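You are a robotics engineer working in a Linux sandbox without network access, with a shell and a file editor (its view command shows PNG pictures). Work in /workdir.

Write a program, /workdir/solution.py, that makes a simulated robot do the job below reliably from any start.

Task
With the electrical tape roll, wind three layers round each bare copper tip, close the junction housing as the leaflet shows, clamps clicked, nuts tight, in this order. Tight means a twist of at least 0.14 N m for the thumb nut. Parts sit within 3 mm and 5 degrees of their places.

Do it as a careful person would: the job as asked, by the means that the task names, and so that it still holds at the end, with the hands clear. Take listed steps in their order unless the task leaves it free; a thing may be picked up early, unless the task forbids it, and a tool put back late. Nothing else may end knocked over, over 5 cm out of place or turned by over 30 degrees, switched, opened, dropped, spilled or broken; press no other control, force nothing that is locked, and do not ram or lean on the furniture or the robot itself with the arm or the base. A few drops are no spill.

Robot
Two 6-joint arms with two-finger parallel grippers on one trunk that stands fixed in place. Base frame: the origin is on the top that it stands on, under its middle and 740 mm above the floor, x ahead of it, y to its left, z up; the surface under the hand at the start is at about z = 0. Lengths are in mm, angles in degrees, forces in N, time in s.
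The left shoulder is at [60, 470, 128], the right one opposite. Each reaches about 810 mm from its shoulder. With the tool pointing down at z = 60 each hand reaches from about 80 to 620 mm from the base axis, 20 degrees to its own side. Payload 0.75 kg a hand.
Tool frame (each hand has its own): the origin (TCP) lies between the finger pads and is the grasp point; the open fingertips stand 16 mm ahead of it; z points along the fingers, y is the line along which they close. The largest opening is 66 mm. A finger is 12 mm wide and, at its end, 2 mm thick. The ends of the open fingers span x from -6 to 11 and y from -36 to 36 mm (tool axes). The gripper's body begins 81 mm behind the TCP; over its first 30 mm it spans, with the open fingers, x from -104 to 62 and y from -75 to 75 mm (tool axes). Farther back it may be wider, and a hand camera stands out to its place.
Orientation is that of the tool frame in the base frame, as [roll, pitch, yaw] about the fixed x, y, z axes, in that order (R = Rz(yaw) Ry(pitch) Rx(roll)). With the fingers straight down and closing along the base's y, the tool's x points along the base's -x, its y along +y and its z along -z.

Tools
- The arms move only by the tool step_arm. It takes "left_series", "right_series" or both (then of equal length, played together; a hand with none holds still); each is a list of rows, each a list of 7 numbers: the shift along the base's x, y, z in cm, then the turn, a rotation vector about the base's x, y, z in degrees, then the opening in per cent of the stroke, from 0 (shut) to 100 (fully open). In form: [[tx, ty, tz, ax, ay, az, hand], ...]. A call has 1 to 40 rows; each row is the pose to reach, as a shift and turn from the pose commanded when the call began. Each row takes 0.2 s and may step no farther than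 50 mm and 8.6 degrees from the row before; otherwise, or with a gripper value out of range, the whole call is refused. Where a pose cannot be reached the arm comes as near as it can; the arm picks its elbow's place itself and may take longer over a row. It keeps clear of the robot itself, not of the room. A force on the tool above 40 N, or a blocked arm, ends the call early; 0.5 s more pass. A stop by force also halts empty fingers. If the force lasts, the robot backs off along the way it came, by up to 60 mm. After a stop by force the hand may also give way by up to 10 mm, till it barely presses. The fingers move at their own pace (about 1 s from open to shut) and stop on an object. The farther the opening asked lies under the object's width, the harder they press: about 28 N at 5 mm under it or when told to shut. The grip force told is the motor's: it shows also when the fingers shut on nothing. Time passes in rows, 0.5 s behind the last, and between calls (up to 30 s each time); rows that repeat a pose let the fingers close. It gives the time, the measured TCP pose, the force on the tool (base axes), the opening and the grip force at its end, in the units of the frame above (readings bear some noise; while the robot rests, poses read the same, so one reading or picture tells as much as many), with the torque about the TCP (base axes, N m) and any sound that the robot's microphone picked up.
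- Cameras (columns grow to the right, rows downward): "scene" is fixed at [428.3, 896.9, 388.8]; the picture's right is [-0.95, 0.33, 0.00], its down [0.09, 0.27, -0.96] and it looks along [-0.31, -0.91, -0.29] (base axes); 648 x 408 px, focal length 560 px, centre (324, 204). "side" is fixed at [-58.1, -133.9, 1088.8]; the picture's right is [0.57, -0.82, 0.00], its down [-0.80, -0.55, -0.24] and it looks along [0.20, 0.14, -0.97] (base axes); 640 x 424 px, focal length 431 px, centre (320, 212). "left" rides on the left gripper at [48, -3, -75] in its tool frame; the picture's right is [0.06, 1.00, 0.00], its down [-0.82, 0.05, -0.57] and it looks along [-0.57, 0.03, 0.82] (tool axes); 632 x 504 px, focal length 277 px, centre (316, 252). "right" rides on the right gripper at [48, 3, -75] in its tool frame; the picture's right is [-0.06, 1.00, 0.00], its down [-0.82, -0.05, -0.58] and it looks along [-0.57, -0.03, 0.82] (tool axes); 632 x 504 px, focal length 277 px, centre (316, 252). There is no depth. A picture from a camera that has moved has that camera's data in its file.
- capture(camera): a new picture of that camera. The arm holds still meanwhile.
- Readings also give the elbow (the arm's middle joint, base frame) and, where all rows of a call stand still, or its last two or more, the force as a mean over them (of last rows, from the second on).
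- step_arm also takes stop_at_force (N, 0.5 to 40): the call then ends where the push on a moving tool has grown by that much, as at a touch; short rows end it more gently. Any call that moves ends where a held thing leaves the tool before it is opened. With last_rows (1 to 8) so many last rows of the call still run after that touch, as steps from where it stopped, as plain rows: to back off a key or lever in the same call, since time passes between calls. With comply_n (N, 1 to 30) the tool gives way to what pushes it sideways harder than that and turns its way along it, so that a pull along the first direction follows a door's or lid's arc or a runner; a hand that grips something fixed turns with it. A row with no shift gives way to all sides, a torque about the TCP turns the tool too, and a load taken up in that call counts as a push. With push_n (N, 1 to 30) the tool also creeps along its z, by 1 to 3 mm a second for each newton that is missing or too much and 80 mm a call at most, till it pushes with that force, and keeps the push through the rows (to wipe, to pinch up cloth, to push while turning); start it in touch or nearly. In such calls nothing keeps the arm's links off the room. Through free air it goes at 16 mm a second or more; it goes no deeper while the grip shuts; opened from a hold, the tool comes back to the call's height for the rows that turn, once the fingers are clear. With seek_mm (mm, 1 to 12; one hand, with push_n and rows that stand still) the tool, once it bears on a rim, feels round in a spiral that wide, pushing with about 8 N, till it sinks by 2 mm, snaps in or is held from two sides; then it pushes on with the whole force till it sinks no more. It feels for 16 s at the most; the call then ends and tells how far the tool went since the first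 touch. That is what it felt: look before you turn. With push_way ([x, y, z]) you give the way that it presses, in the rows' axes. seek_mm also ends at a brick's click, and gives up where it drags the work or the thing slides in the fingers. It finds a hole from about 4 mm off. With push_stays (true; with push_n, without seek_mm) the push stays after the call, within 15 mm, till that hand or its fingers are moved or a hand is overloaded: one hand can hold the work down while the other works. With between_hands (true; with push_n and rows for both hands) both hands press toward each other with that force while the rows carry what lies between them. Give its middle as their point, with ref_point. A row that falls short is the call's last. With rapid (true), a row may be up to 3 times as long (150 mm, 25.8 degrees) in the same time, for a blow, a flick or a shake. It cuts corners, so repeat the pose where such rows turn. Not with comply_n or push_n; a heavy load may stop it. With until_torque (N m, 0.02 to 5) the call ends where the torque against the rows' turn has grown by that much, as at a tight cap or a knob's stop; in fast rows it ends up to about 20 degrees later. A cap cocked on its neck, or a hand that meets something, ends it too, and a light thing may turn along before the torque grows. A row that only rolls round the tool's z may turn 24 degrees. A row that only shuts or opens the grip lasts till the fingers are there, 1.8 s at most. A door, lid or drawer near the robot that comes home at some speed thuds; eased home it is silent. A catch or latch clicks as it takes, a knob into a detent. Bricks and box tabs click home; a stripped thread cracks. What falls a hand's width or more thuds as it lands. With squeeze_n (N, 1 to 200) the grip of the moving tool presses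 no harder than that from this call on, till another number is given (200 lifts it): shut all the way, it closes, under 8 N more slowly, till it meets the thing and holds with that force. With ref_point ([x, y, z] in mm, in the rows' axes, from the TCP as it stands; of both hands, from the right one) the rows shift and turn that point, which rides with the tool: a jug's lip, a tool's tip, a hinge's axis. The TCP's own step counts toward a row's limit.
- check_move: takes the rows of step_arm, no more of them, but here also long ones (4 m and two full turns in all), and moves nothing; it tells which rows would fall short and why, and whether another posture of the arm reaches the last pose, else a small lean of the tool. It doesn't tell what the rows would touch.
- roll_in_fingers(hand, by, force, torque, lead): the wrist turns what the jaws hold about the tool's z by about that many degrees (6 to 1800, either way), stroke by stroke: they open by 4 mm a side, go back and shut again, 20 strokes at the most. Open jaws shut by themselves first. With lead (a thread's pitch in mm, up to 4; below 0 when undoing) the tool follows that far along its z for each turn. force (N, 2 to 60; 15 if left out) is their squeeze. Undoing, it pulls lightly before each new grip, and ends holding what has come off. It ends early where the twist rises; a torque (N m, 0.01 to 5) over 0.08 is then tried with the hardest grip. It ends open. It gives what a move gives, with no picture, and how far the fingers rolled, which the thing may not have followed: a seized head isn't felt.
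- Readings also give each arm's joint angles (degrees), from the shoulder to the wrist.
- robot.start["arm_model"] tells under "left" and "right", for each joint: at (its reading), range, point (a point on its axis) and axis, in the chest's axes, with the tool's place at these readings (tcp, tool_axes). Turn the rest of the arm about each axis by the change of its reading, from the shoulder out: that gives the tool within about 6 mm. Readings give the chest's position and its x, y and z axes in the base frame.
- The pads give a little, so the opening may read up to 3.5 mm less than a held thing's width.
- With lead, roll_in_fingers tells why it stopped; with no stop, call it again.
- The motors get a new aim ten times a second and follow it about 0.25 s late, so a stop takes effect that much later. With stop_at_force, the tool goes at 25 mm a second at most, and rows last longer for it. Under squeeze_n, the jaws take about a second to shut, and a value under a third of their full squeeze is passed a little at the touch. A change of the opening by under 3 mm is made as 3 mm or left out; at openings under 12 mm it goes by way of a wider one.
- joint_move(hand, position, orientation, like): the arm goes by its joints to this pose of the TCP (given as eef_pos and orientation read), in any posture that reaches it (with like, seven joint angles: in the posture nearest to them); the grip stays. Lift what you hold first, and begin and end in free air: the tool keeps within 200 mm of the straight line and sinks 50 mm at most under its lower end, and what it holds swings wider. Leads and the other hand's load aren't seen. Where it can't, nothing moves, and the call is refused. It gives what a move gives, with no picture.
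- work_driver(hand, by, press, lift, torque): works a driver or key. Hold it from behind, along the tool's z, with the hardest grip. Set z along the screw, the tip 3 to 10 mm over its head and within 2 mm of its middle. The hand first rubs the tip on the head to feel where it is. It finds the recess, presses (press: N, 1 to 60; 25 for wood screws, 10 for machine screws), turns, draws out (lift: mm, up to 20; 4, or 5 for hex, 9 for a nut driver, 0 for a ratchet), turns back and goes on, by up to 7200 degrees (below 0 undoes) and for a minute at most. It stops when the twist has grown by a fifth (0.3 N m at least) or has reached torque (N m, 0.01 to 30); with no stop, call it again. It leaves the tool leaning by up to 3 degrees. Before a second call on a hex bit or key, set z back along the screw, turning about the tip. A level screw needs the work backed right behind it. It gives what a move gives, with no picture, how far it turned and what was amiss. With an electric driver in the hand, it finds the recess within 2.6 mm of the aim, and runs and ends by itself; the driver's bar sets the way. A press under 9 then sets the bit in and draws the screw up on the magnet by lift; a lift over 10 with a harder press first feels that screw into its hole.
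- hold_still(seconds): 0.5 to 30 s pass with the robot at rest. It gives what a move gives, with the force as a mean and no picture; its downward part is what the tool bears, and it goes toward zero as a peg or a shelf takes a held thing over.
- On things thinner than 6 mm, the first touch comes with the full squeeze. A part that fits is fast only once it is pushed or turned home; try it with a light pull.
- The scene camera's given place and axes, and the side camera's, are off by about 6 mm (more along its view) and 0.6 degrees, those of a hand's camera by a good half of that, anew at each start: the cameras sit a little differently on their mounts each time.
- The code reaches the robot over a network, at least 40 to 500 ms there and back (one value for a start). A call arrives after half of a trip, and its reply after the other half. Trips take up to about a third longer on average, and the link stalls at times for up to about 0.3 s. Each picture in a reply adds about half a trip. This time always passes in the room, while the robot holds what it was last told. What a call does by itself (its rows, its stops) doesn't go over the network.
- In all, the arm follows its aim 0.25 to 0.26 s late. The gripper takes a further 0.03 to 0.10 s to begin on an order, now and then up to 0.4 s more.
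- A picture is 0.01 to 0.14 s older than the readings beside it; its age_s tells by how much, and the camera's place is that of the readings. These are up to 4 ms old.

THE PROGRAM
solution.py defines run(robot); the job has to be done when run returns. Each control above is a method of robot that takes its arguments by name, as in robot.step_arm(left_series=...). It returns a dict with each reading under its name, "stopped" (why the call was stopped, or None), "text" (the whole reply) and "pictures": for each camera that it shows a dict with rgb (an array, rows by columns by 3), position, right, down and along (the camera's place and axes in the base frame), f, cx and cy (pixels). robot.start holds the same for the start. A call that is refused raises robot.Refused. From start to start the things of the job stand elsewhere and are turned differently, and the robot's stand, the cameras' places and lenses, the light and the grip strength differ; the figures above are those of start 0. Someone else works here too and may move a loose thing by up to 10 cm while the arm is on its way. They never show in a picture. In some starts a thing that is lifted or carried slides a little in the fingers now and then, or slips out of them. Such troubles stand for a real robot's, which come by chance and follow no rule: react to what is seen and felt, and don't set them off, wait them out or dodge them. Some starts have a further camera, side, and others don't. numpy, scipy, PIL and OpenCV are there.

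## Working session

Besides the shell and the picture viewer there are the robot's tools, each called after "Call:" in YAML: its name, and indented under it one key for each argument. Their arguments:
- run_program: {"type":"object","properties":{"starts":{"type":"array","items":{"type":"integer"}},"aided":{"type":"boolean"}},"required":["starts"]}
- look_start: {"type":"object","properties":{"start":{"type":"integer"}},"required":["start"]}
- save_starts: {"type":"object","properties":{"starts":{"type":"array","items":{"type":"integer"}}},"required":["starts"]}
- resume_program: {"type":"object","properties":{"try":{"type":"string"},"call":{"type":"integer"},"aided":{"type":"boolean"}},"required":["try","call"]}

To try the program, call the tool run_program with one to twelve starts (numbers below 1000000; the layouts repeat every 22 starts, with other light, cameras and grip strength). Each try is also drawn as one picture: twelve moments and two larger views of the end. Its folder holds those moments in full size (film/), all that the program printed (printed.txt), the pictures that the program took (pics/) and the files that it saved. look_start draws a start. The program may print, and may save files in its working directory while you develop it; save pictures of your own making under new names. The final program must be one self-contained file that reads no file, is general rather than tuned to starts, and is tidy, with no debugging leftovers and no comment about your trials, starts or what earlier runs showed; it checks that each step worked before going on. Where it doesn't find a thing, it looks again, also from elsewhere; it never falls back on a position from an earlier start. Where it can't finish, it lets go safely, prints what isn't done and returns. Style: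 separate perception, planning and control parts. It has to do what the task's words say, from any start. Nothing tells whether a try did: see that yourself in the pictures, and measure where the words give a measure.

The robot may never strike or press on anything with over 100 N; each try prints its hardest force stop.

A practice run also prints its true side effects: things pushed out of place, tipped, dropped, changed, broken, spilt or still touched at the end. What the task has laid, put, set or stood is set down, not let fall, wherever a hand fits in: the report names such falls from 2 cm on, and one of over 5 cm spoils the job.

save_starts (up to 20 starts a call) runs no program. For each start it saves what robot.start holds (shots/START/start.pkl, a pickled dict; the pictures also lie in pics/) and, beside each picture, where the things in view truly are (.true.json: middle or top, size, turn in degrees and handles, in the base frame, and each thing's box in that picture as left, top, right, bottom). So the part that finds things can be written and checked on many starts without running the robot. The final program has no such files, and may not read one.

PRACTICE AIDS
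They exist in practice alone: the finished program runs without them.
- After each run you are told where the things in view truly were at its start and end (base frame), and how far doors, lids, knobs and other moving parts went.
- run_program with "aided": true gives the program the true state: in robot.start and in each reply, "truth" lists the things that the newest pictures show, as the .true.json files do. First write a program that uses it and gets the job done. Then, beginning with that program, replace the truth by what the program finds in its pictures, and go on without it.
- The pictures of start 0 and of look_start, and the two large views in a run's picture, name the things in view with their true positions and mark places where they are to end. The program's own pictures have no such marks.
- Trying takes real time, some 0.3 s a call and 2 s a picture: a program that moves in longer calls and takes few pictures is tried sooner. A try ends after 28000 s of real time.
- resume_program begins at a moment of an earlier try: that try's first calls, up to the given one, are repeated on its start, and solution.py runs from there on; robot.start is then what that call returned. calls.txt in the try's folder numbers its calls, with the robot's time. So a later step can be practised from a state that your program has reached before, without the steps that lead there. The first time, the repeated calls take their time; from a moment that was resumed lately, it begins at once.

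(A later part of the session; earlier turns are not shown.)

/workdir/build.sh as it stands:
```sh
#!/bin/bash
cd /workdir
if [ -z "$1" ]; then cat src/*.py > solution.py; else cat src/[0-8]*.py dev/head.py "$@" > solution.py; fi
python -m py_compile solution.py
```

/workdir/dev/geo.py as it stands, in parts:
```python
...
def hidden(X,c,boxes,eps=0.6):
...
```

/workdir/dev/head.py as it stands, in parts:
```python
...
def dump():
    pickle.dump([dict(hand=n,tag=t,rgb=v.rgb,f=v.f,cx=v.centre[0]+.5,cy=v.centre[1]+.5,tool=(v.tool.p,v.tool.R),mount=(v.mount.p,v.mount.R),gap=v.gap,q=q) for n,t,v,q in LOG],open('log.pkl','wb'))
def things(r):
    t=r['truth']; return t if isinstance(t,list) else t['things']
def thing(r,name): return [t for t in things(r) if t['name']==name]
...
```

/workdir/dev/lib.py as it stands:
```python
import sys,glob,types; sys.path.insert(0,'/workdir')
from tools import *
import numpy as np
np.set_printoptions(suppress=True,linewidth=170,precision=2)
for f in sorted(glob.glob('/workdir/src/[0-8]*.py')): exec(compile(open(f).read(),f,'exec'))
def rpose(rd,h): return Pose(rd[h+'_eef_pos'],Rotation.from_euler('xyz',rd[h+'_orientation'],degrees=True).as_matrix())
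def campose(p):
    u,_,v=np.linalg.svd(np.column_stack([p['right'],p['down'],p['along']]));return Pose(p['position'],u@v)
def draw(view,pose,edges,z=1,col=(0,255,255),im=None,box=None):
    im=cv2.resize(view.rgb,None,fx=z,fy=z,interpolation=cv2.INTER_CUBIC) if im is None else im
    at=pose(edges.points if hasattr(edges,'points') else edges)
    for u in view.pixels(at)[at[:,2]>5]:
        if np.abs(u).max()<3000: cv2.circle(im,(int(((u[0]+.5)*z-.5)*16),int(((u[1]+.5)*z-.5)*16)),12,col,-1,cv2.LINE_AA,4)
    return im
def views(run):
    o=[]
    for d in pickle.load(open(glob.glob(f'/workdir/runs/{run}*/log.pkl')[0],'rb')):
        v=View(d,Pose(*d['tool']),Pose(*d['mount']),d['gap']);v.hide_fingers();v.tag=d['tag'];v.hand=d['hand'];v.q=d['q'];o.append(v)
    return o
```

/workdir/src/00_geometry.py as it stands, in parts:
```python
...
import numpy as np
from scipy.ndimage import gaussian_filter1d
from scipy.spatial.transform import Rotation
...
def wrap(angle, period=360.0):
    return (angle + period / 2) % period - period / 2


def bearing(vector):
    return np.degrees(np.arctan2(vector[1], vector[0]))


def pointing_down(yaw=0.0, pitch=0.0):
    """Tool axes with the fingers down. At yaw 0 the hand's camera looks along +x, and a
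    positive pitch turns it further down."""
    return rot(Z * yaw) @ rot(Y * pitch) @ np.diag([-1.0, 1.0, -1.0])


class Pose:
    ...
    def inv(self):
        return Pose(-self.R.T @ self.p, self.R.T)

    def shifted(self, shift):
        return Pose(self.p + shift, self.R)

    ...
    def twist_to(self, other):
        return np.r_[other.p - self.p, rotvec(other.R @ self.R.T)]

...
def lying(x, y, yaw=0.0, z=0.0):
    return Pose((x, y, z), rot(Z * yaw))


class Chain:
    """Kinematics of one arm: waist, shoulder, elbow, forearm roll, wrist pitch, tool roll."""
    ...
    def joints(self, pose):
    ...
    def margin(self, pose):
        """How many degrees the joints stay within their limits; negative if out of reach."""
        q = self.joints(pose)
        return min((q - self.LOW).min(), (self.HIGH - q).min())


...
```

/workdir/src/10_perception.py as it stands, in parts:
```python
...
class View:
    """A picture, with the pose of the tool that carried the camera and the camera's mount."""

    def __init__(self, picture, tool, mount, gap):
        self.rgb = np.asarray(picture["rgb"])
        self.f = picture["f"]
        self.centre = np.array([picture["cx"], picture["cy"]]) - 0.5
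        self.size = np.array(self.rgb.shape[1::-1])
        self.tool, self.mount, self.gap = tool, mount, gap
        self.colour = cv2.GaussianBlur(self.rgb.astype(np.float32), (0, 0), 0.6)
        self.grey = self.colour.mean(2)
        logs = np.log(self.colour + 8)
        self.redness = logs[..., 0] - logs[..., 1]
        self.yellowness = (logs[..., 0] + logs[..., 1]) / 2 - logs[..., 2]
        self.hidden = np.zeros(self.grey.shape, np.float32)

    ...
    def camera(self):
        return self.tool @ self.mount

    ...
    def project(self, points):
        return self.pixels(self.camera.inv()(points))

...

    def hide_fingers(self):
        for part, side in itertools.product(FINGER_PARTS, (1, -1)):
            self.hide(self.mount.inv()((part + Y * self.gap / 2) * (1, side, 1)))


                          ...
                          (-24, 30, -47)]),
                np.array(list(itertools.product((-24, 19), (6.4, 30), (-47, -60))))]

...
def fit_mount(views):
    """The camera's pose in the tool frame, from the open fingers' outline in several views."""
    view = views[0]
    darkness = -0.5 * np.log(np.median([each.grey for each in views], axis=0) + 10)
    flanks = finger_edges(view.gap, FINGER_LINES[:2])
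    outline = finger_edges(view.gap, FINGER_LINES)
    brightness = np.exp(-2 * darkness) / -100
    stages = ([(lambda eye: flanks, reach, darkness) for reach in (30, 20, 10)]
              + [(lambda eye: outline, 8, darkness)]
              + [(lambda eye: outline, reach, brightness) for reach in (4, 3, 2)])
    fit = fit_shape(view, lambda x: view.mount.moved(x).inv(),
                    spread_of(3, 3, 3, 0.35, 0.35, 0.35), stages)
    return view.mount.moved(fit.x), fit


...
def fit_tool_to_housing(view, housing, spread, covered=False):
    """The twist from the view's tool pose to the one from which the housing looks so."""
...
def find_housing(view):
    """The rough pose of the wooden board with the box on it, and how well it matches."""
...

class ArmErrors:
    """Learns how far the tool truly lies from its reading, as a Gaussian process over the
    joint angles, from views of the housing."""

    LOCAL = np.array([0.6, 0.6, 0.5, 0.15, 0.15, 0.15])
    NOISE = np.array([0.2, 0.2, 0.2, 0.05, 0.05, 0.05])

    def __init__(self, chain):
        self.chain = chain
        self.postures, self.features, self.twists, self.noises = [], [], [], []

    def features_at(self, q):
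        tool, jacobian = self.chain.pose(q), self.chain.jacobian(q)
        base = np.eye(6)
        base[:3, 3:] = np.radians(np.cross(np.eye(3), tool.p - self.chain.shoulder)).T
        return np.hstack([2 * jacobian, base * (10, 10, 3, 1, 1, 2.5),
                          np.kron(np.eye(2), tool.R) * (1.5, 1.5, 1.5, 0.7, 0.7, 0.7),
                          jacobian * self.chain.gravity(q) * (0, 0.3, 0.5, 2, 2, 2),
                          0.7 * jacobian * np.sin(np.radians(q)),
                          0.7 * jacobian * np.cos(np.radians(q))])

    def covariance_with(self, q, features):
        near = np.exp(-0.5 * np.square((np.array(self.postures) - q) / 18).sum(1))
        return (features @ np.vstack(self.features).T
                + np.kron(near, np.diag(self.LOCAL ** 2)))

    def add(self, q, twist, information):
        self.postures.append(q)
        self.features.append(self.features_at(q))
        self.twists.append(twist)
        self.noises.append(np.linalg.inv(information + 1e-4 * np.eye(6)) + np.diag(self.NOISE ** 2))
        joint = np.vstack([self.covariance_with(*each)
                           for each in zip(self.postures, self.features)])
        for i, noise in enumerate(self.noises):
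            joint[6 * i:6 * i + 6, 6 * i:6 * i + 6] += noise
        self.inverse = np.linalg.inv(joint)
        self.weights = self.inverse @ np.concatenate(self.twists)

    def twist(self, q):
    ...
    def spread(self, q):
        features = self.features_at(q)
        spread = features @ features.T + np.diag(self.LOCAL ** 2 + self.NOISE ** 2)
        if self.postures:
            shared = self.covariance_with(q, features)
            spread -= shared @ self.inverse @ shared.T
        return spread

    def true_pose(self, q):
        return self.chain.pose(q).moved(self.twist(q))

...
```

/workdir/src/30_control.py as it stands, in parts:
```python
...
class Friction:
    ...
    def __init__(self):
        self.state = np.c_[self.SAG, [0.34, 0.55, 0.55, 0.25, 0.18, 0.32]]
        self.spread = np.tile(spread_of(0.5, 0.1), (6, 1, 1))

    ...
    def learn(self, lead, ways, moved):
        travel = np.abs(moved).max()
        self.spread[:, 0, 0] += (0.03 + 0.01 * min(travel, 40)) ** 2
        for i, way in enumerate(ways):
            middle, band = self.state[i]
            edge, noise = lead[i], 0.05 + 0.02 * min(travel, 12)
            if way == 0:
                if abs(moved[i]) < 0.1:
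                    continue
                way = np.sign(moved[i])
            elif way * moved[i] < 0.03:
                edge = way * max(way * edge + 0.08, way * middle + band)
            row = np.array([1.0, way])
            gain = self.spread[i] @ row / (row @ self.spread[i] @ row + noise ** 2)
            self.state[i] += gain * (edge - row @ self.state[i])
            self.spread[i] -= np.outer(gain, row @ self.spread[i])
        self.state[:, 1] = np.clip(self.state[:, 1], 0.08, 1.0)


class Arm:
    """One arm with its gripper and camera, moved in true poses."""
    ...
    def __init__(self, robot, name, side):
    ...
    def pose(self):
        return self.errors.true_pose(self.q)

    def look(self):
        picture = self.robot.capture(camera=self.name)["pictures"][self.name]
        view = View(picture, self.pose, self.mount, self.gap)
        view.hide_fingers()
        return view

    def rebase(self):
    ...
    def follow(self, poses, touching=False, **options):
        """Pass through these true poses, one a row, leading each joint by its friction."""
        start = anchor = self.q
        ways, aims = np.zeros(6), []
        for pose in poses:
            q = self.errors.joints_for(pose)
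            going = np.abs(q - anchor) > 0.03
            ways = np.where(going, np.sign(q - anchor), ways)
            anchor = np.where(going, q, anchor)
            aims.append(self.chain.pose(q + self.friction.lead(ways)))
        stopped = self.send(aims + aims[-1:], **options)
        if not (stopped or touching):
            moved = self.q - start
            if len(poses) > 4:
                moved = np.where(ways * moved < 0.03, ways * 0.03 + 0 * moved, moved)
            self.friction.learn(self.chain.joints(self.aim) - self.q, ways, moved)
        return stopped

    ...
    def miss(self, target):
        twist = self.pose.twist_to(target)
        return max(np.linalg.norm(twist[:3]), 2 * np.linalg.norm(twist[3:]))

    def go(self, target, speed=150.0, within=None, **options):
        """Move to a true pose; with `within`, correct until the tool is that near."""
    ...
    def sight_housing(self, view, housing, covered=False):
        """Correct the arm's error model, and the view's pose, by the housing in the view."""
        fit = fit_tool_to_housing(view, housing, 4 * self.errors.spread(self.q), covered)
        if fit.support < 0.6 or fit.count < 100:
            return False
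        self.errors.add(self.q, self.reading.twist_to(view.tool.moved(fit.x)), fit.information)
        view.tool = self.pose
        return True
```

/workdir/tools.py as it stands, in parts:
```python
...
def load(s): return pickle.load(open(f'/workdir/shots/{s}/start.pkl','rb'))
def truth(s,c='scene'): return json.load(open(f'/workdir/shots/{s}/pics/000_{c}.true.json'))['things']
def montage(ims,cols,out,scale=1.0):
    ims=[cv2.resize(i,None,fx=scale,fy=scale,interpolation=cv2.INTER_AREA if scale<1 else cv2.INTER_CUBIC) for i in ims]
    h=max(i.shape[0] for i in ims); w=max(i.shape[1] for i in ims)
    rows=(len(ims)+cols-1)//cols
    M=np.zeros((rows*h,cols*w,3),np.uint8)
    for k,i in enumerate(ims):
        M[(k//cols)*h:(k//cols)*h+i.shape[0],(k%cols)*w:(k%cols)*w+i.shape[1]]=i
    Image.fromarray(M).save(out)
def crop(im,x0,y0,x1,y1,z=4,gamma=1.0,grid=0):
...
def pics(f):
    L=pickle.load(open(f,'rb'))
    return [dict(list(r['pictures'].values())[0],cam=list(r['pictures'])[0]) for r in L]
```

View /workdir/runs/006_start0/film.png

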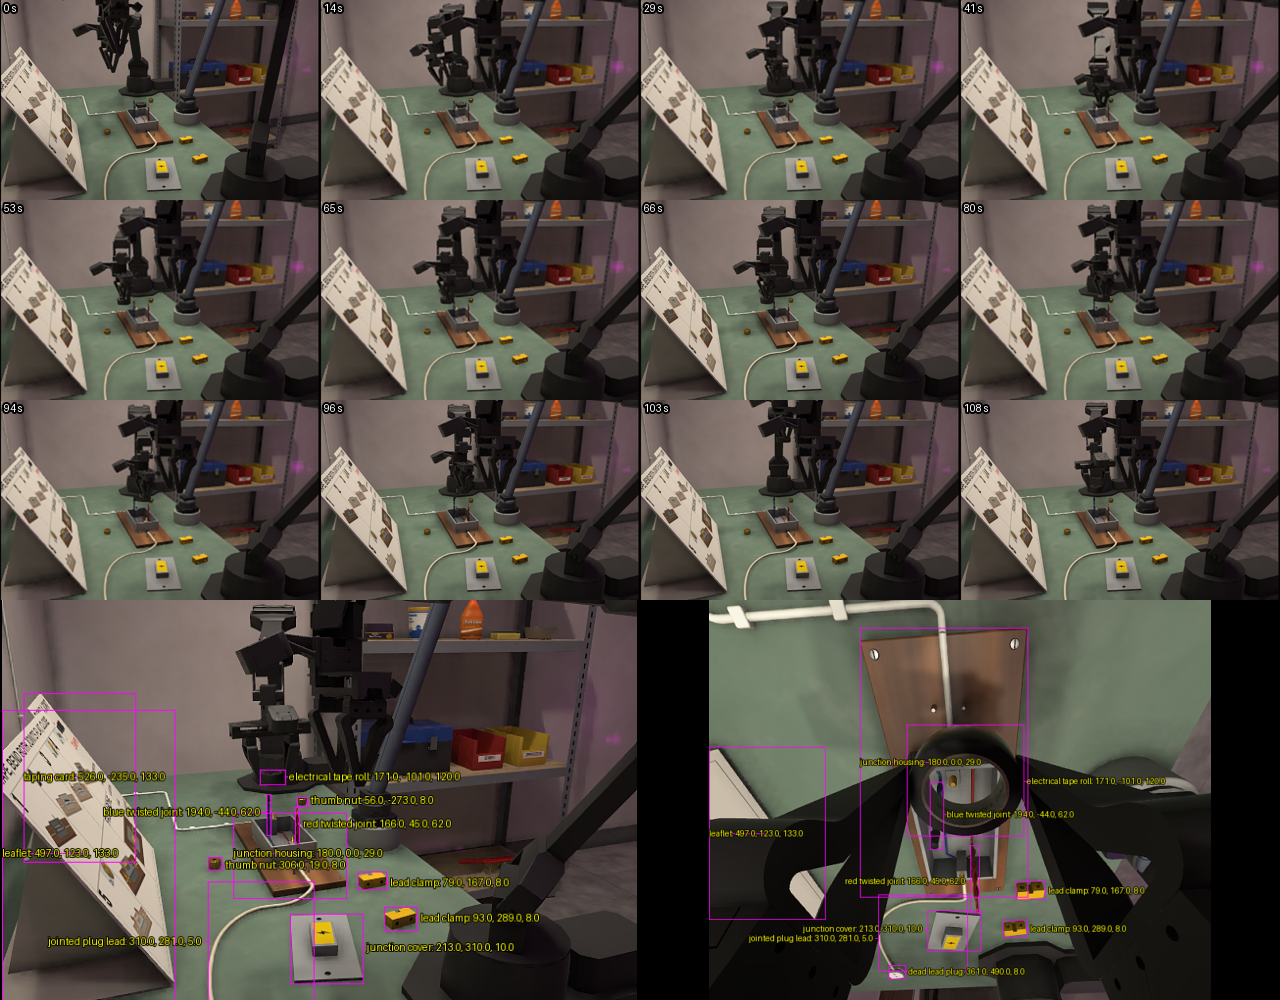

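```bash
cd /workdir; cat > /tmp/a.py <<'E'
exec(open('/workdir/dev/lib.py').read())
V=views('006');print([v.tag for v in V])
montage([V[i].rgb for i in (0,6,7,10,11,12,13,14,20)],3,'pics/m1.png',.75)
E
python /tmp/a.py
```

```text
['cal', 'cal', 'cal', 'cal', 'cal', 'roll', 'roll', 'held', 'held', 'over', 'beside', 'press', 'back', 'turn', 'turn', 'turn', 'turn', 'turn', 'turn', 'turn', 'after']
```

View /workdir/pics/m1.png

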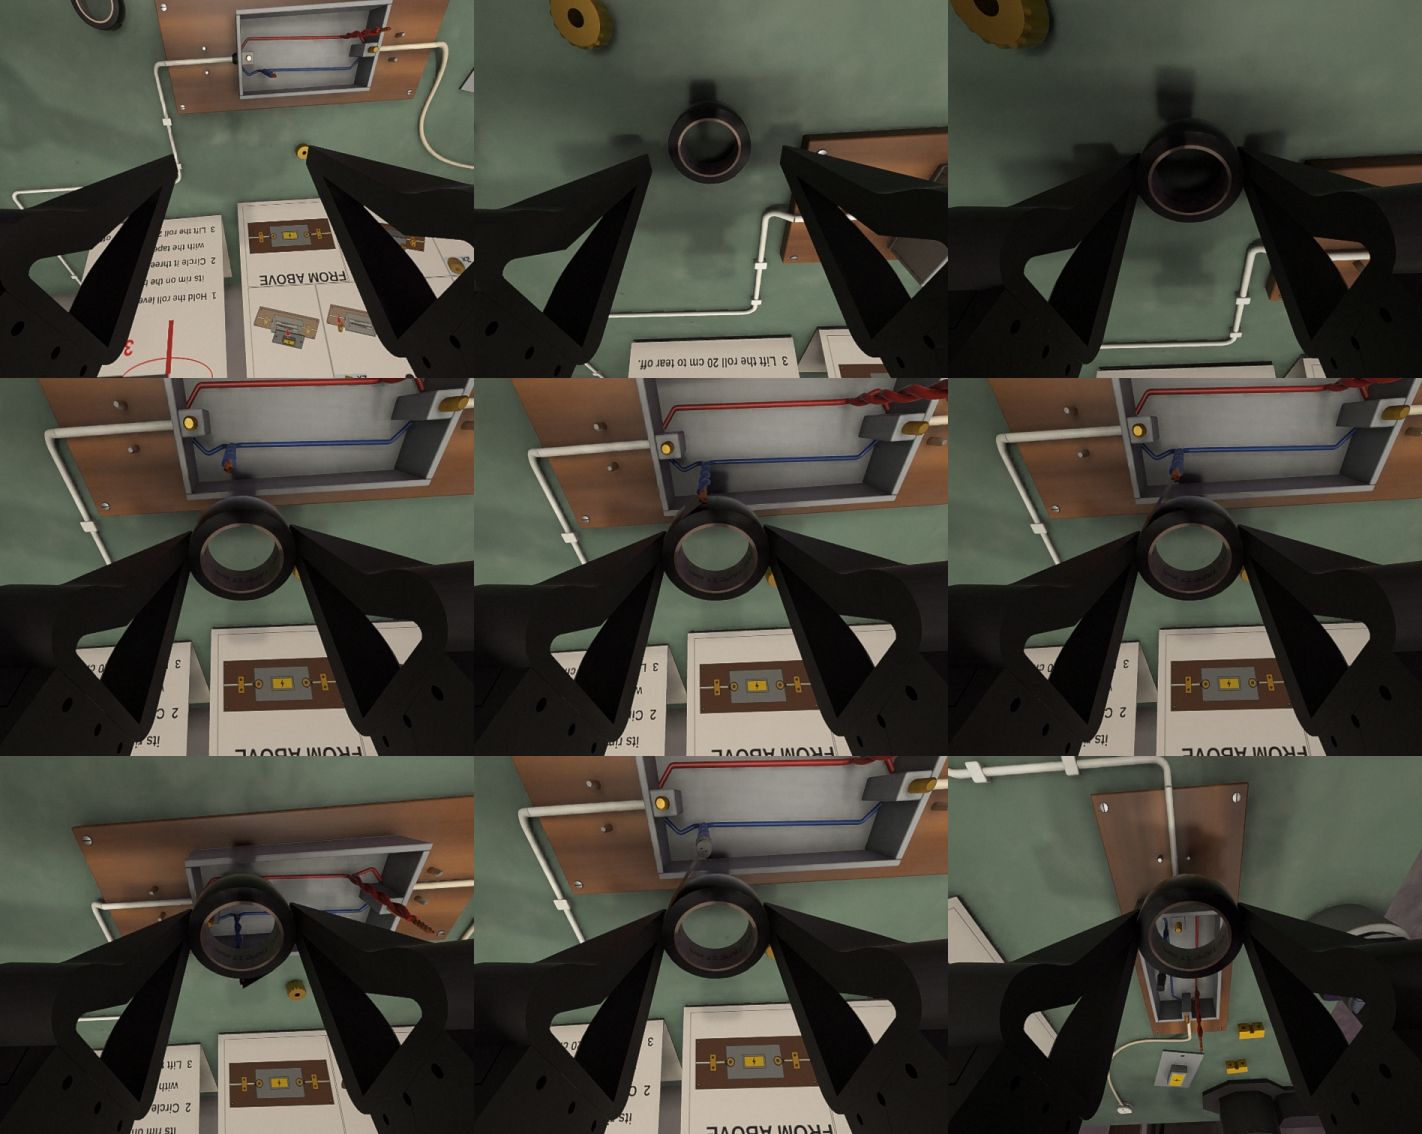

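```bash
cd /workdir; cat > /tmp/a.py <<'E'
exec(open('/workdir/dev/lib.py').read())
V=views('006')
ims=[]
for i in (10,11,12,14,16,18,13,15,17,19,20):
    u=V[i].project(np.array([194,-45,96.])).astype(int)
    ims.append(crop(V[i].rgb,u[0]-40,u[1]-35,u[0]+40,u[1]+45,4,.55))
import os
fs=sorted(f for f in os.listdir('runs/006_start0/pics') if 'scene.png' in f);print(fs)
for f in fs[-5:]:
    ims.append(crop(np.array(Image.open('runs/006_start0/pics/'+f))[...,:3],230,130,310,210+0,4,.55))
montage(ims,4,'pics/m1.png')
E
python /tmp/a.py
```

```text
['000_scene.png', '051_scene.png', '072_scene.png', '074_scene.png', '076_scene.png', '078_scene.png']
```

View /workdir/pics/m1.png

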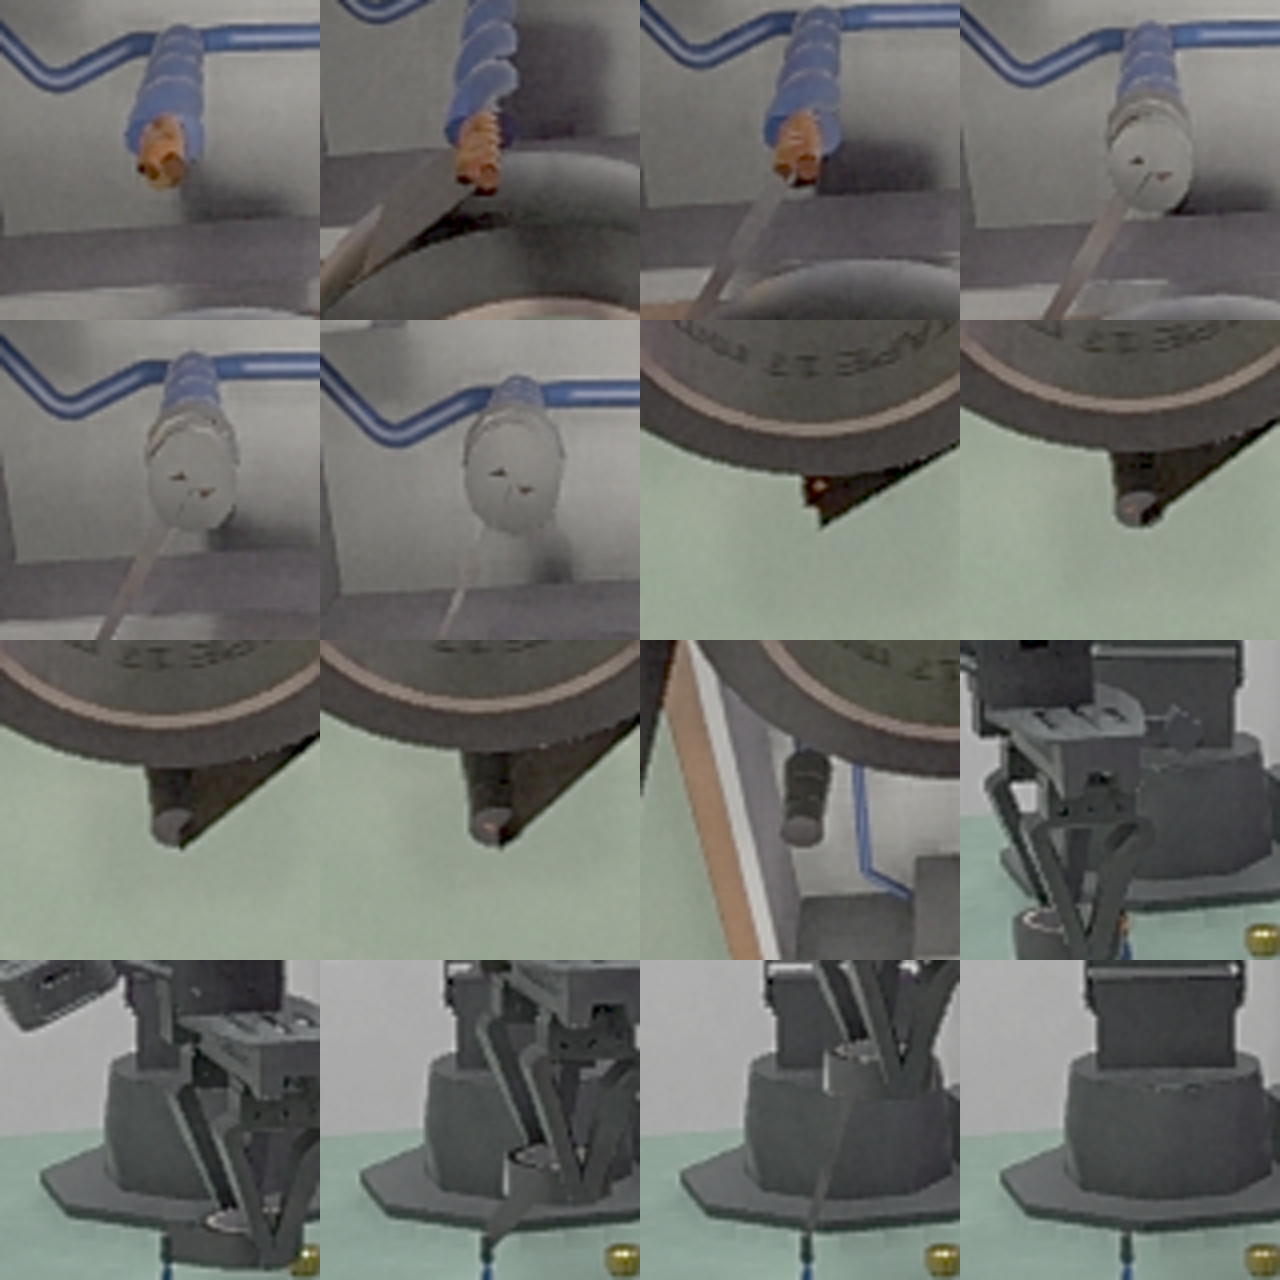

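```bash
cd /workdir; cat > /tmp/a.py <<'E'
exec(open('/workdir/dev/lib.py').read())
P=pics('runs/004_start0/log.pkl')
ims=[]
def cut(i,X,w,z,g=.8):
    p=P[i];v=View(p,campose(p),Pose(),66);u=v.project(np.array(X,float))
    m=(v.yellowness>.9)&(v.grey>35);n,l,st,c=cv2.connectedComponentsWithStats(m.astype(np.uint8))
    k=[j for j in range(1,n) if st[j,4]>150]
    if k: u=c[min(k,key=lambda j:np.linalg.norm(c[j]-u))]
    u=np.clip(u,[w,w],[632-w,504-w]).astype(int)
    return crop(p['rgb'],u[0]-w,u[1]-w,u[0]+w,u[1]+w,z,g)
for i in range(15,19): ims.append(cut(i,(79,167,8),70,2.5))
for i in range(19,21): ims.append(cut(i,(93,289,8),70,2.5))
for i in (35,36): ims.append(cut(i,(56,-273,8),70,2.5))
for i in (10,11,12,13): ims.append(cut(i,(213,310,8),175,1))
montage(ims,4,'pics/m1.png')
print(truth(0))
E
python /tmp/a.py
```

```text
[{'name': 'electrical tape roll', 'centre': [120.0, -220.0, 9.0], 'size': [49.0, 49.0, 17.0], 'yaw': 107.0, 'tilt': 0, 'foot_top_z': [0.0, 17.0], 'box': [274, 208, 297, 221]}, {'name': 'junction housing', 'centre': [180.0, 0.0, 29.0], 'size': [325.0, 120.0, 58.0], 'yaw': -90.0, 'tilt': 0, 'foot_top_z': [0.0, 59.0], 'box': [236, 217, 351, 304]}, {'name': 'junction cover', 'centre': [213.0, 310.0, 10.0], 'size': [150.0, 80.0, 20.0], 'yaw': -105.0, 'tilt': 0, 'foot_top_z': [0.0, 20.0], 'box': [294, 320, 368, 391]}, {'name': 'lead clamp', 'centre': [79.0, 167.0, 8.0], 'size': [16.0, 40.0, 20.0], 'yaw': 93.0, 'tilt': 90, 'foot_top_z': [0.0, 16.0], 'box': [363, 277, 392, 295]}, {'name': 'thumb nut', 'centre': [306.0, 19.0, 8.0], 'size': [22.0, 22.0, 16.0], 'yaw': -46.0, 'tilt': 0, 'foot_top_z': [0.0, 16.0], 'box': [210, 262, 224, 275]}, {'name': 'lead clamp', 'centre': [93.0, 289.0, 8.0], 'size': [16.0, 40.0, 20.0], 'yaw': 99.0, 'tilt': 90, 'foot_top_z':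 [0.0, 16.0], 'box': [390, 313, 423, 337]}, {'name': 'thumb nut', 'centre': [56.0, -273.0, 8.0], 'size': [22.0, 22.0, 16.0], 'yaw': -149.0, 'tilt': 0, 'foot_top_z': [0.0, 16.0], 'box': [301, 201, 311, 210]}, {'name': 'blue twisted joint', 'centre': [194.0, -45.0, 62.0], 'moves': 'turns', 'axis': [-1.0, 0.0, 0.0], 'pivot': [194.0, -45.0, 24.0], 'now': 0.0, 'shut_open': [0.0, 90.0], 'box': [270, 198, 274, 240]}, {'name': 'red twisted joint', 'centre': [166.0, 45.0, 62.0], 'moves': 'turns', 'axis': [1.0, 0.0, 0.0], 'pivot': [166.0, 45.0, 24.0], 'now': 0.0, 'shut_open': [0.0, 90.0], 'box': [299, 211, 303, 248]}, {'name': 'leaflet', 'centre': [497.0, 123.0, 133.0], 'size': [420.0, 193.0, 265.0], 'yaw': -90.0, 'tilt': 0, 'foot_top_z': [0.0, 265.0], 'box': [0, 112, 176, 408]}, {'name': 'jointed plug lead', 'centre': [310.0, 281.0, 5.0], 'corners': [[180.0, 157.0, 15.0], [180.0, 157.0, 15.0], [363.0, 466.0, 8.0], [363.0, 466.0, 8.0]], 'top_z': 15.0, 'box': [210, 287, 318, 408]}, {'name': 'taping card', 'centre': [526.0, -235.0, 133.0], 'size': [240.0, 193.0, 265.0], 'yaw': -88.0, 'tilt': 0, 'foot_top_z': [0.0, 265.0], 'box': [22, 95, 136, 267]}, {'name': 'dead lead plug', 'centre': [361.0, 490.0, 8.0], 'size': [35.0, 16.0, 52.0], 'yaw': -175.0, 'tilt': 90, 'foot_top_z': [0.0, 16.0]}]
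```

View /workdir/pics/m1.png

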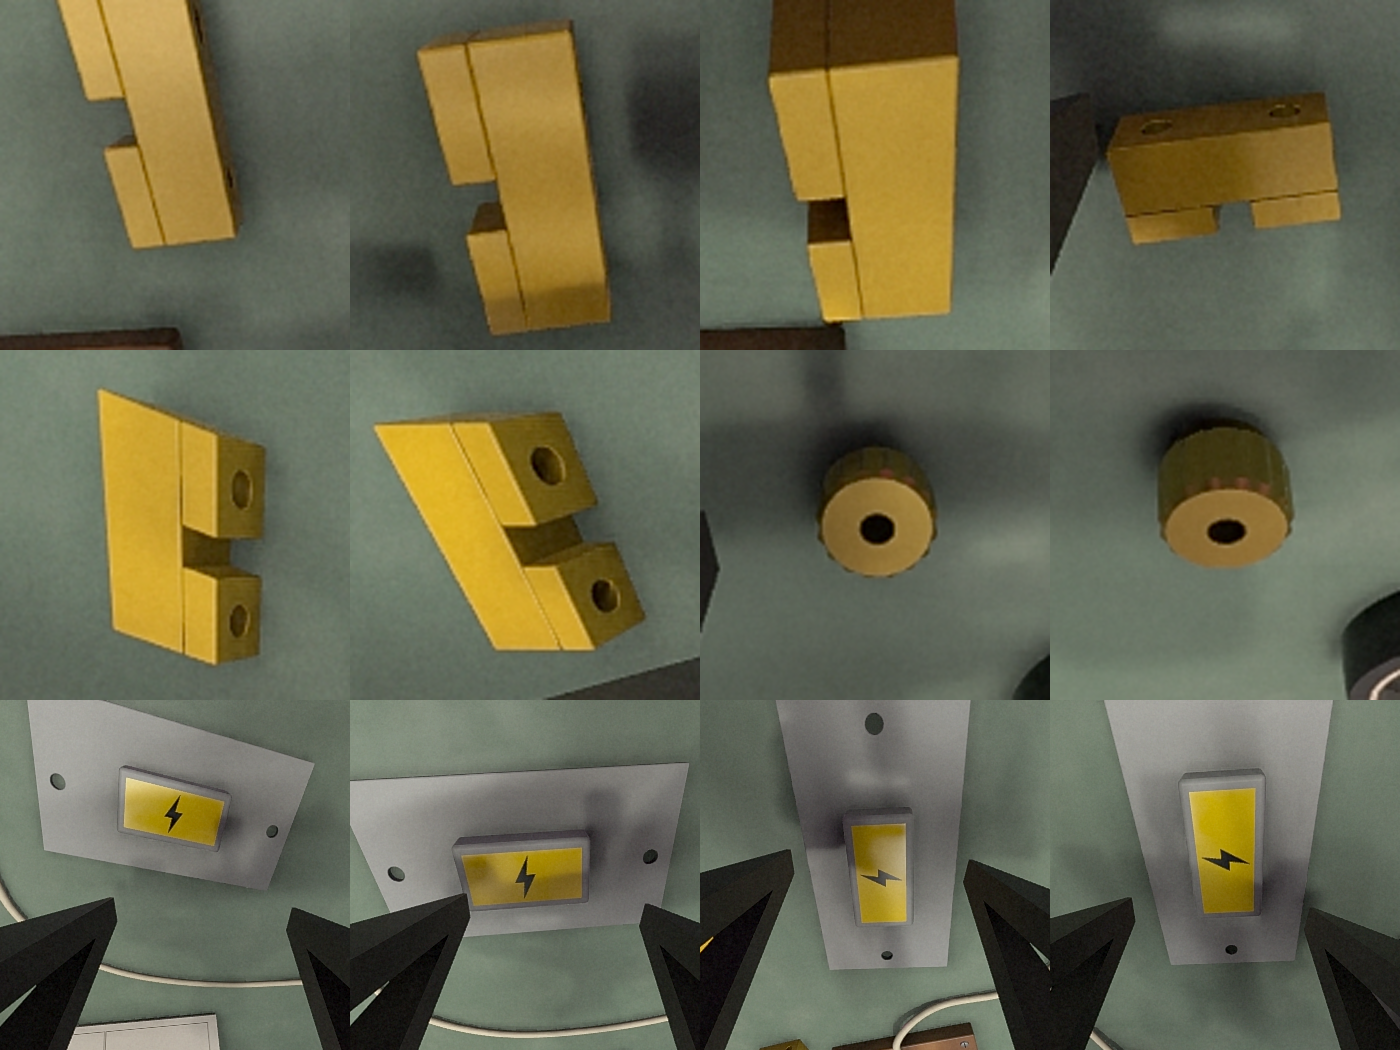

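```bash
cd /workdir
python - <<'E'
import re
def sub(f,a,b,n=1):
    s=open(f).read(); assert a in s,(f,a); open(f,'w').write(s.replace(a,b) if n==0 else s.replace(a,b,n))
P='src/10_perception.py'
sub(P,'''    def __init__(self, picture, tool, mount, gap):
        self.rgb = np.asarray(picture["rgb"])''','''    def __init__(self, picture, tool, mount, gap, posture=None):
        self.rgb = np.asarray(picture["rgb"])''')
sub(P,"self.tool, self.mount, self.gap = tool, mount, gap","self.tool, self.mount, self.gap, self.posture = tool, mount, gap, posture")
sub(P,'''    def hide_fingers(self):
''','''    def hide_fingers(self):
        self.hidden[:] = 0
''')
sub(P,'''np.array(list(itertools.product((-24, 19), (6.4, 30), (-47, -60))))]''','''np.array(list(itertools.product((-28, 26), (5, 45), (-42, -62))))]''')
sub(P,'''    view = views[0]
    darkness''','''    view = views[0]
    view.hidden[:] = 0
    darkness''')
s=open(P).read();i=s.index('class ArmErrors');err=s[i:];open(P,'w').write(s[:i].rstrip()+'\n')
err=err.replace('''        self.postures, self.features, self.twists, self.noises = [], [], [], []
''','''        self.postures, self.features, self.tools, self.noises = [], [], [], []
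''').replace('''    def add(self, q, twist, information):
        self.postures.append(q)
        self.features.append(self.features_at(q))
        self.twists.append(twist)
        self.noises.append(np.linalg.inv(information + 1e-4 * np.eye(6)) + np.diag(self.NOISE ** 2))
        joint = np.vstack([self.covariance_with(*each)
                           for each in zip(self.postures, self.features)])
        for i, noise in enumerate(self.noises):
            joint[6 * i:6 * i + 6, 6 * i:6 * i + 6] += noise
        self.inverse = np.linalg.inv(joint)
        self.weights = self.inverse @ np.concatenate(self.twists)
''','''    def add(self, q, tool, information):
        self.postures.append(q)
        self.features.append(self.features_at(q))
        self.tools.append(tool)
        self.noises.append(np.linalg.inv(information + 1e-4 * np.eye(6)) + np.diag(self.NOISE ** 2))
        self.solve()

    def change_frame(self, change):
        self.tools = [change @ tool for tool in self.tools]
        self.solve()

    def solve(self):
        joint = np.vstack([self.covariance_with(*each)
                           for each in zip(self.postures, self.features)])
        self.inverse = np.linalg.inv(joint + block_diag(*self.noises))
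        self.weights = self.inverse @ np.concatenate(
            [self.chain.pose(q).twist_to(tool) for q, tool in zip(self.postures, self.tools)])

    def shoulder(self):
        """Where the arm's shoulder seems to be."""
        shift = np.vstack(self.features)[:, 6:9].T @ self.weights * self.BASE[:3]
        return self.chain.shoulder + shift
''').replace("base * (10, 10, 3, 1, 1, 2.5)","base * self.BASE").replace('''    LOCAL =''','''    BASE = np.array([10.0, 10.0, 3.0, 1.0, 1.0, 2.5])
    LOCAL =''')
open('src/18_errors.py','w').write('\n\n# ---- Where the hands truly are\n\n'+err)
sub('src/00_geometry.py','from scipy.ndimage','from scipy.linalg import block_diag\nfrom scipy.ndimage')
C='src/30_control.py'
sub(C,'''            moved = self.q - start
            if len(poses) > 4:
                moved = np.where(ways * moved < 0.03, ways * 0.03 + 0 * moved, moved)
            self.friction.learn(self.chain.joints(self.aim) - self.q, ways, moved)''','''            self.friction.learn(self.chain.joints(self.aim) - self.q, ways, self.q - start)''')
sub(C,"elif way * moved[i] < 0.03:","elif abs(moved[i]) < 0.03:")
sub(C,'''        self.state[:, 1] = np.clip(self.state[:, 1], 0.08, 1.0)''','''        self.state = np.clip(self.state, np.c_[self.SAG - 2.5, [0.08] * 6],
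                             np.c_[self.SAG + 2.5, [1.0] * 6])''')
sub(C,'''        view = View(picture, self.pose, self.mount, self.gap)
        view.hide_fingers()
        return view
''','''        return self.update(View(picture, self.pose, self.mount, self.gap, self.q))

    def update(self, view):
        """Give one of this arm's views the best known pose of its camera."""
        view.tool, view.mount = self.errors.true_pose(view.posture), self.mount
        view.hide_fingers()
        return view
''')
sub(C,'''        fit = fit_tool_to_housing(view, housing, 4 * self.errors.spread(self.q), covered)
        if fit.support < 0.6 or fit.count < 100:
            return False
        self.errors.add(self.q, self.reading.twist_to(view.tool.moved(fit.x)), fit.information)
        view.tool = self.pose
        return True''','''        fit = fit_tool_to_housing(view, housing, 4 * self.errors.spread(view.posture), covered)
        if fit.support < 0.6 or fit.count < 100:
            return False
        self.errors.add(view.posture, view.tool.moved(fit.x), fit.information)
        view.tool = self.errors.true_pose(view.posture)
        return True''')
E
cat > src/20_planning.py <<'E'


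# ======================================================================================
# Planning
# ======================================================================================

def box_points(low, high, spacing):
    """Points all over the surface of a box."""
    axes = [np.linspace(a, b, int(np.ceil(abs(b - a) / spacing)) + 1) for a, b in zip(low, high)]
    points = np.array(list(itertools.product(*axes)))
    return points[((points == low) | (points == high)).any(1)]


FINGER_POINTS = np.vstack([np.linspace(a, b, 10) for a, b in (
    ((-1, 0, 16.2), (-27, 6, -47)), ((9, 0, 16.2), (19, 6, -47)),
    ((-1, 2.3, 16.2), (-27, 30, -47)), ((9, 2.3, 16.2), (21, 30, -47)))]
    + [box_points((-27, 5, -70), (32, 35, -45), 15)])
BODY_POINTS = np.vstack([box_points(*each, 18) for each in (
    ((-20, -75, -100), (25, 75, -70)), ((25, -20, -100), (60, 20, -76)),
    ((-104, -22, -125), (-20, 22, -88)), ((-116, -22, -135), (-70, 22, -108)),
    ((-35, -40, -220), (35, 40, -100)))])
# The robot's camera pole and its arms' feet, as capsules: two ends and a radius.
ROBOT_PARTS = [((0, 0, 0), (0, 0, 25), 46), ((0, 0, 25), (0, 0, 100), 36),
               ((0, 0, 100), (-165, 0, 570), 21),
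               ((60, 470, 0), (60, 470, 128), 68), ((60, -470, 0), (60, -470, 128), 68)]


def hand_points(gap):
    finger = FINGER_POINTS + Y * gap / 2
    return np.vstack([finger, finger * (1, -1, 1), BODY_POINTS])


def box_distance(points, pose, half):
    beyond = np.abs(pose.inv()(points)) - half
    return (np.linalg.norm(np.maximum(beyond, 0), axis=1) + np.minimum(beyond.max(1), 0)).min()


def capsule_distance(points, a, b, radius):
    a, along = np.asarray(a, float), np.subtract(b, a)
    share = np.clip((points - a) @ along / (along @ along), 0, 1)
    return np.linalg.norm(points - a - np.outer(share, along), axis=1).min() - radius
E
cat > dev/x2.py <<'E'
def survey_poses(side):
    for y in (390,140):
        for x,pitch in ((170,20),(170,-5),(220,-22))[::1 if y>200 else -1]:
            yield Pose((x,side*y,260),pointing_down(0,pitch))
def experiment(robot):
    A=[Arm(robot,'left',1),Arm(robot,'right',-1)];TR={}
    cap=robot.capture
    class RB:
        def __getattr__(s,k): return getattr(robot,k)
        def capture(s,**k):
            r=cap(**k)
            for t in things(r): TR[(t['name'],tuple(t['centre']))]=t
            return r
    for a in A: a.robot=RB()
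    for t in things(robot.start): TR[(t['name'],tuple(t['centre']))]=t
    print('z0',[a.reading.p for a in A])
    for a in A: a.go(Pose((200,a.side*390,260),pointing_down()))
    S={}
    for a in A:
        S[a]=[]
        for p in survey_poses(a.side): a.go(p,speed=250);S[a].append(a.look('survey'))
        a.go(Pose((200,a.side*390,260),pointing_down()),speed=250)
        a.mount,f=fit_mount(S[a]);print(a.name,f.x,round(f.support,2),end=' ')
        for v in S[a]: a.update(v)
    F=[(find_housing(v),a,v) for a in A for v in S[a]]
    (sc,H),_,_=max(F,key=lambda f:f[0][0]);print('H',round(sc,2),H.p,H.yaw)
    for a in A:
        s=a.side;o=[]
        for (sc,h),b,v in sorted(F,key=lambda f:-f[0][0]):
            if b is a and sc>.4: o.append(int(a.sight_housing(a.update(v),H)))
        for x,y,z,yaw,pitch in [(20,130,170,-60,10),(50,50,170,30,10),(-10,110,170,-100,0),(0,40,160,-20,-14),(0,190,150,-90,-22)]:
            a.go(Pose(H.p+(x,s*y,z),pointing_down(s*yaw,pitch)),speed=250);v=a.look('cal');t=v.tool;o.append(int(a.sight_housing(v,H)))
        print(o,'last',t.twist_to(v.tool),end=' ')
        a.go(Pose((200,a.side*390,260),pointing_down()),speed=250)
    l,r=[a.errors.shoulder() for a in A];ch=(lying(*(l+r)[:2]/2,bearing(l-r)-90)@lying(-60,0)).inv();H=ch@H
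    for a in A: a.errors.change_frame(ch)
    print('H',H.p,round(H.yaw,1),thing(robot.start,'junction housing')[0]['centre'])
    for a in A:
        for v in S[a]: a.update(v)
    for a in A:
        for (name,c),t in list(TR.items()):
            if name not in('electrical tape roll','thumb nut','lead clamp','junction cover') or (c[1]>0)!=(a.side>0): continue
            best=None
            for yaw in range(-180,180,20):
                p=Pose([c[0],c[1],110 if 'cover' in name else 65],pointing_down(yaw));pts=p(hand_points(66))
                cl=min([capsule_distance(pts,*k) for k in ROBOT_PARTS]+[box_distance(pts,H,(45,80,104)),(375+pts[:,2]*.7-pts[:,0]).min(),a.chain.margin(p),a.chain.margin(p.shifted(Z*(150-p.p[2]))),30])-abs(wrap(yaw+a.side*60))*.01
                if best is None or cl>best[0]: best=cl,p
            if best[0]<8: print('skip',name,c,round(best[0]));continue
            p=best[1];up=Pose([*p.p[:2],150],p.R)
            a.go(Pose((200,a.side*250,170),p.R),speed=250) if a.chain.margin(Pose((200,a.side*250,170),p.R))>0 else 0
            a.go(up,speed=250);a.go(p,within=2);a.look(name);a.go(up)
            if a.miss(up)>6: print('miss',name,c,round(best[0]),a.miss(up),a.reply['text'][:200])
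        a.go(Pose((200,a.side*250,200),pointing_down()),speed=250);a.go(Pose((200,a.side*390,260),pointing_down()),speed=250)
    pickle.dump((list(TR.values()),H.p,H.yaw),open('truth.pkl','wb'))
E
./build.sh dev/x2.py; python - <<'E'
exec(open('/workdir/dev/lib.py').read())
print([(round(load(s)['left_eef_pos'][2]),round(load(s)['right_eef_pos'][2])) for s in range(22)])
print([(round(load(s)['left_eef_pos'][1]),round(load(s)['right_eef_pos'][1])) for s in range(22)])
exec(open('/workdir/dev/x2.py').read())
print([round(Chain(1).margin(p)) for p in survey_poses(1)])
E
```

```text
[(325, 229), (280, 230), (230, 273), (274, 282), (308, 266), (201, 336), (259, 286), (311, 230), (201, 330), (259, 202), (230, 232), (230, 232), (230, 292), (254, 202), (266, 273), (285, 292), (280, 231), (327, 230), (232, 232), (231, 231), (300, 306), (230, 297)]
[(284, -27), (179, -83), (77, -250), (469, -410), (220, -90), (472, -315), (29, -192), (206, -48), (473, -407), (401, -470), (52, -161), (112, -178), (60, -196), (382, -469), (472, -436), (470, -439), (64, -159), (232, -55), (178, -134), (128, -132), (469, -319), (29, -283)]
[9, 22, 36, 36, 29, 19]
```

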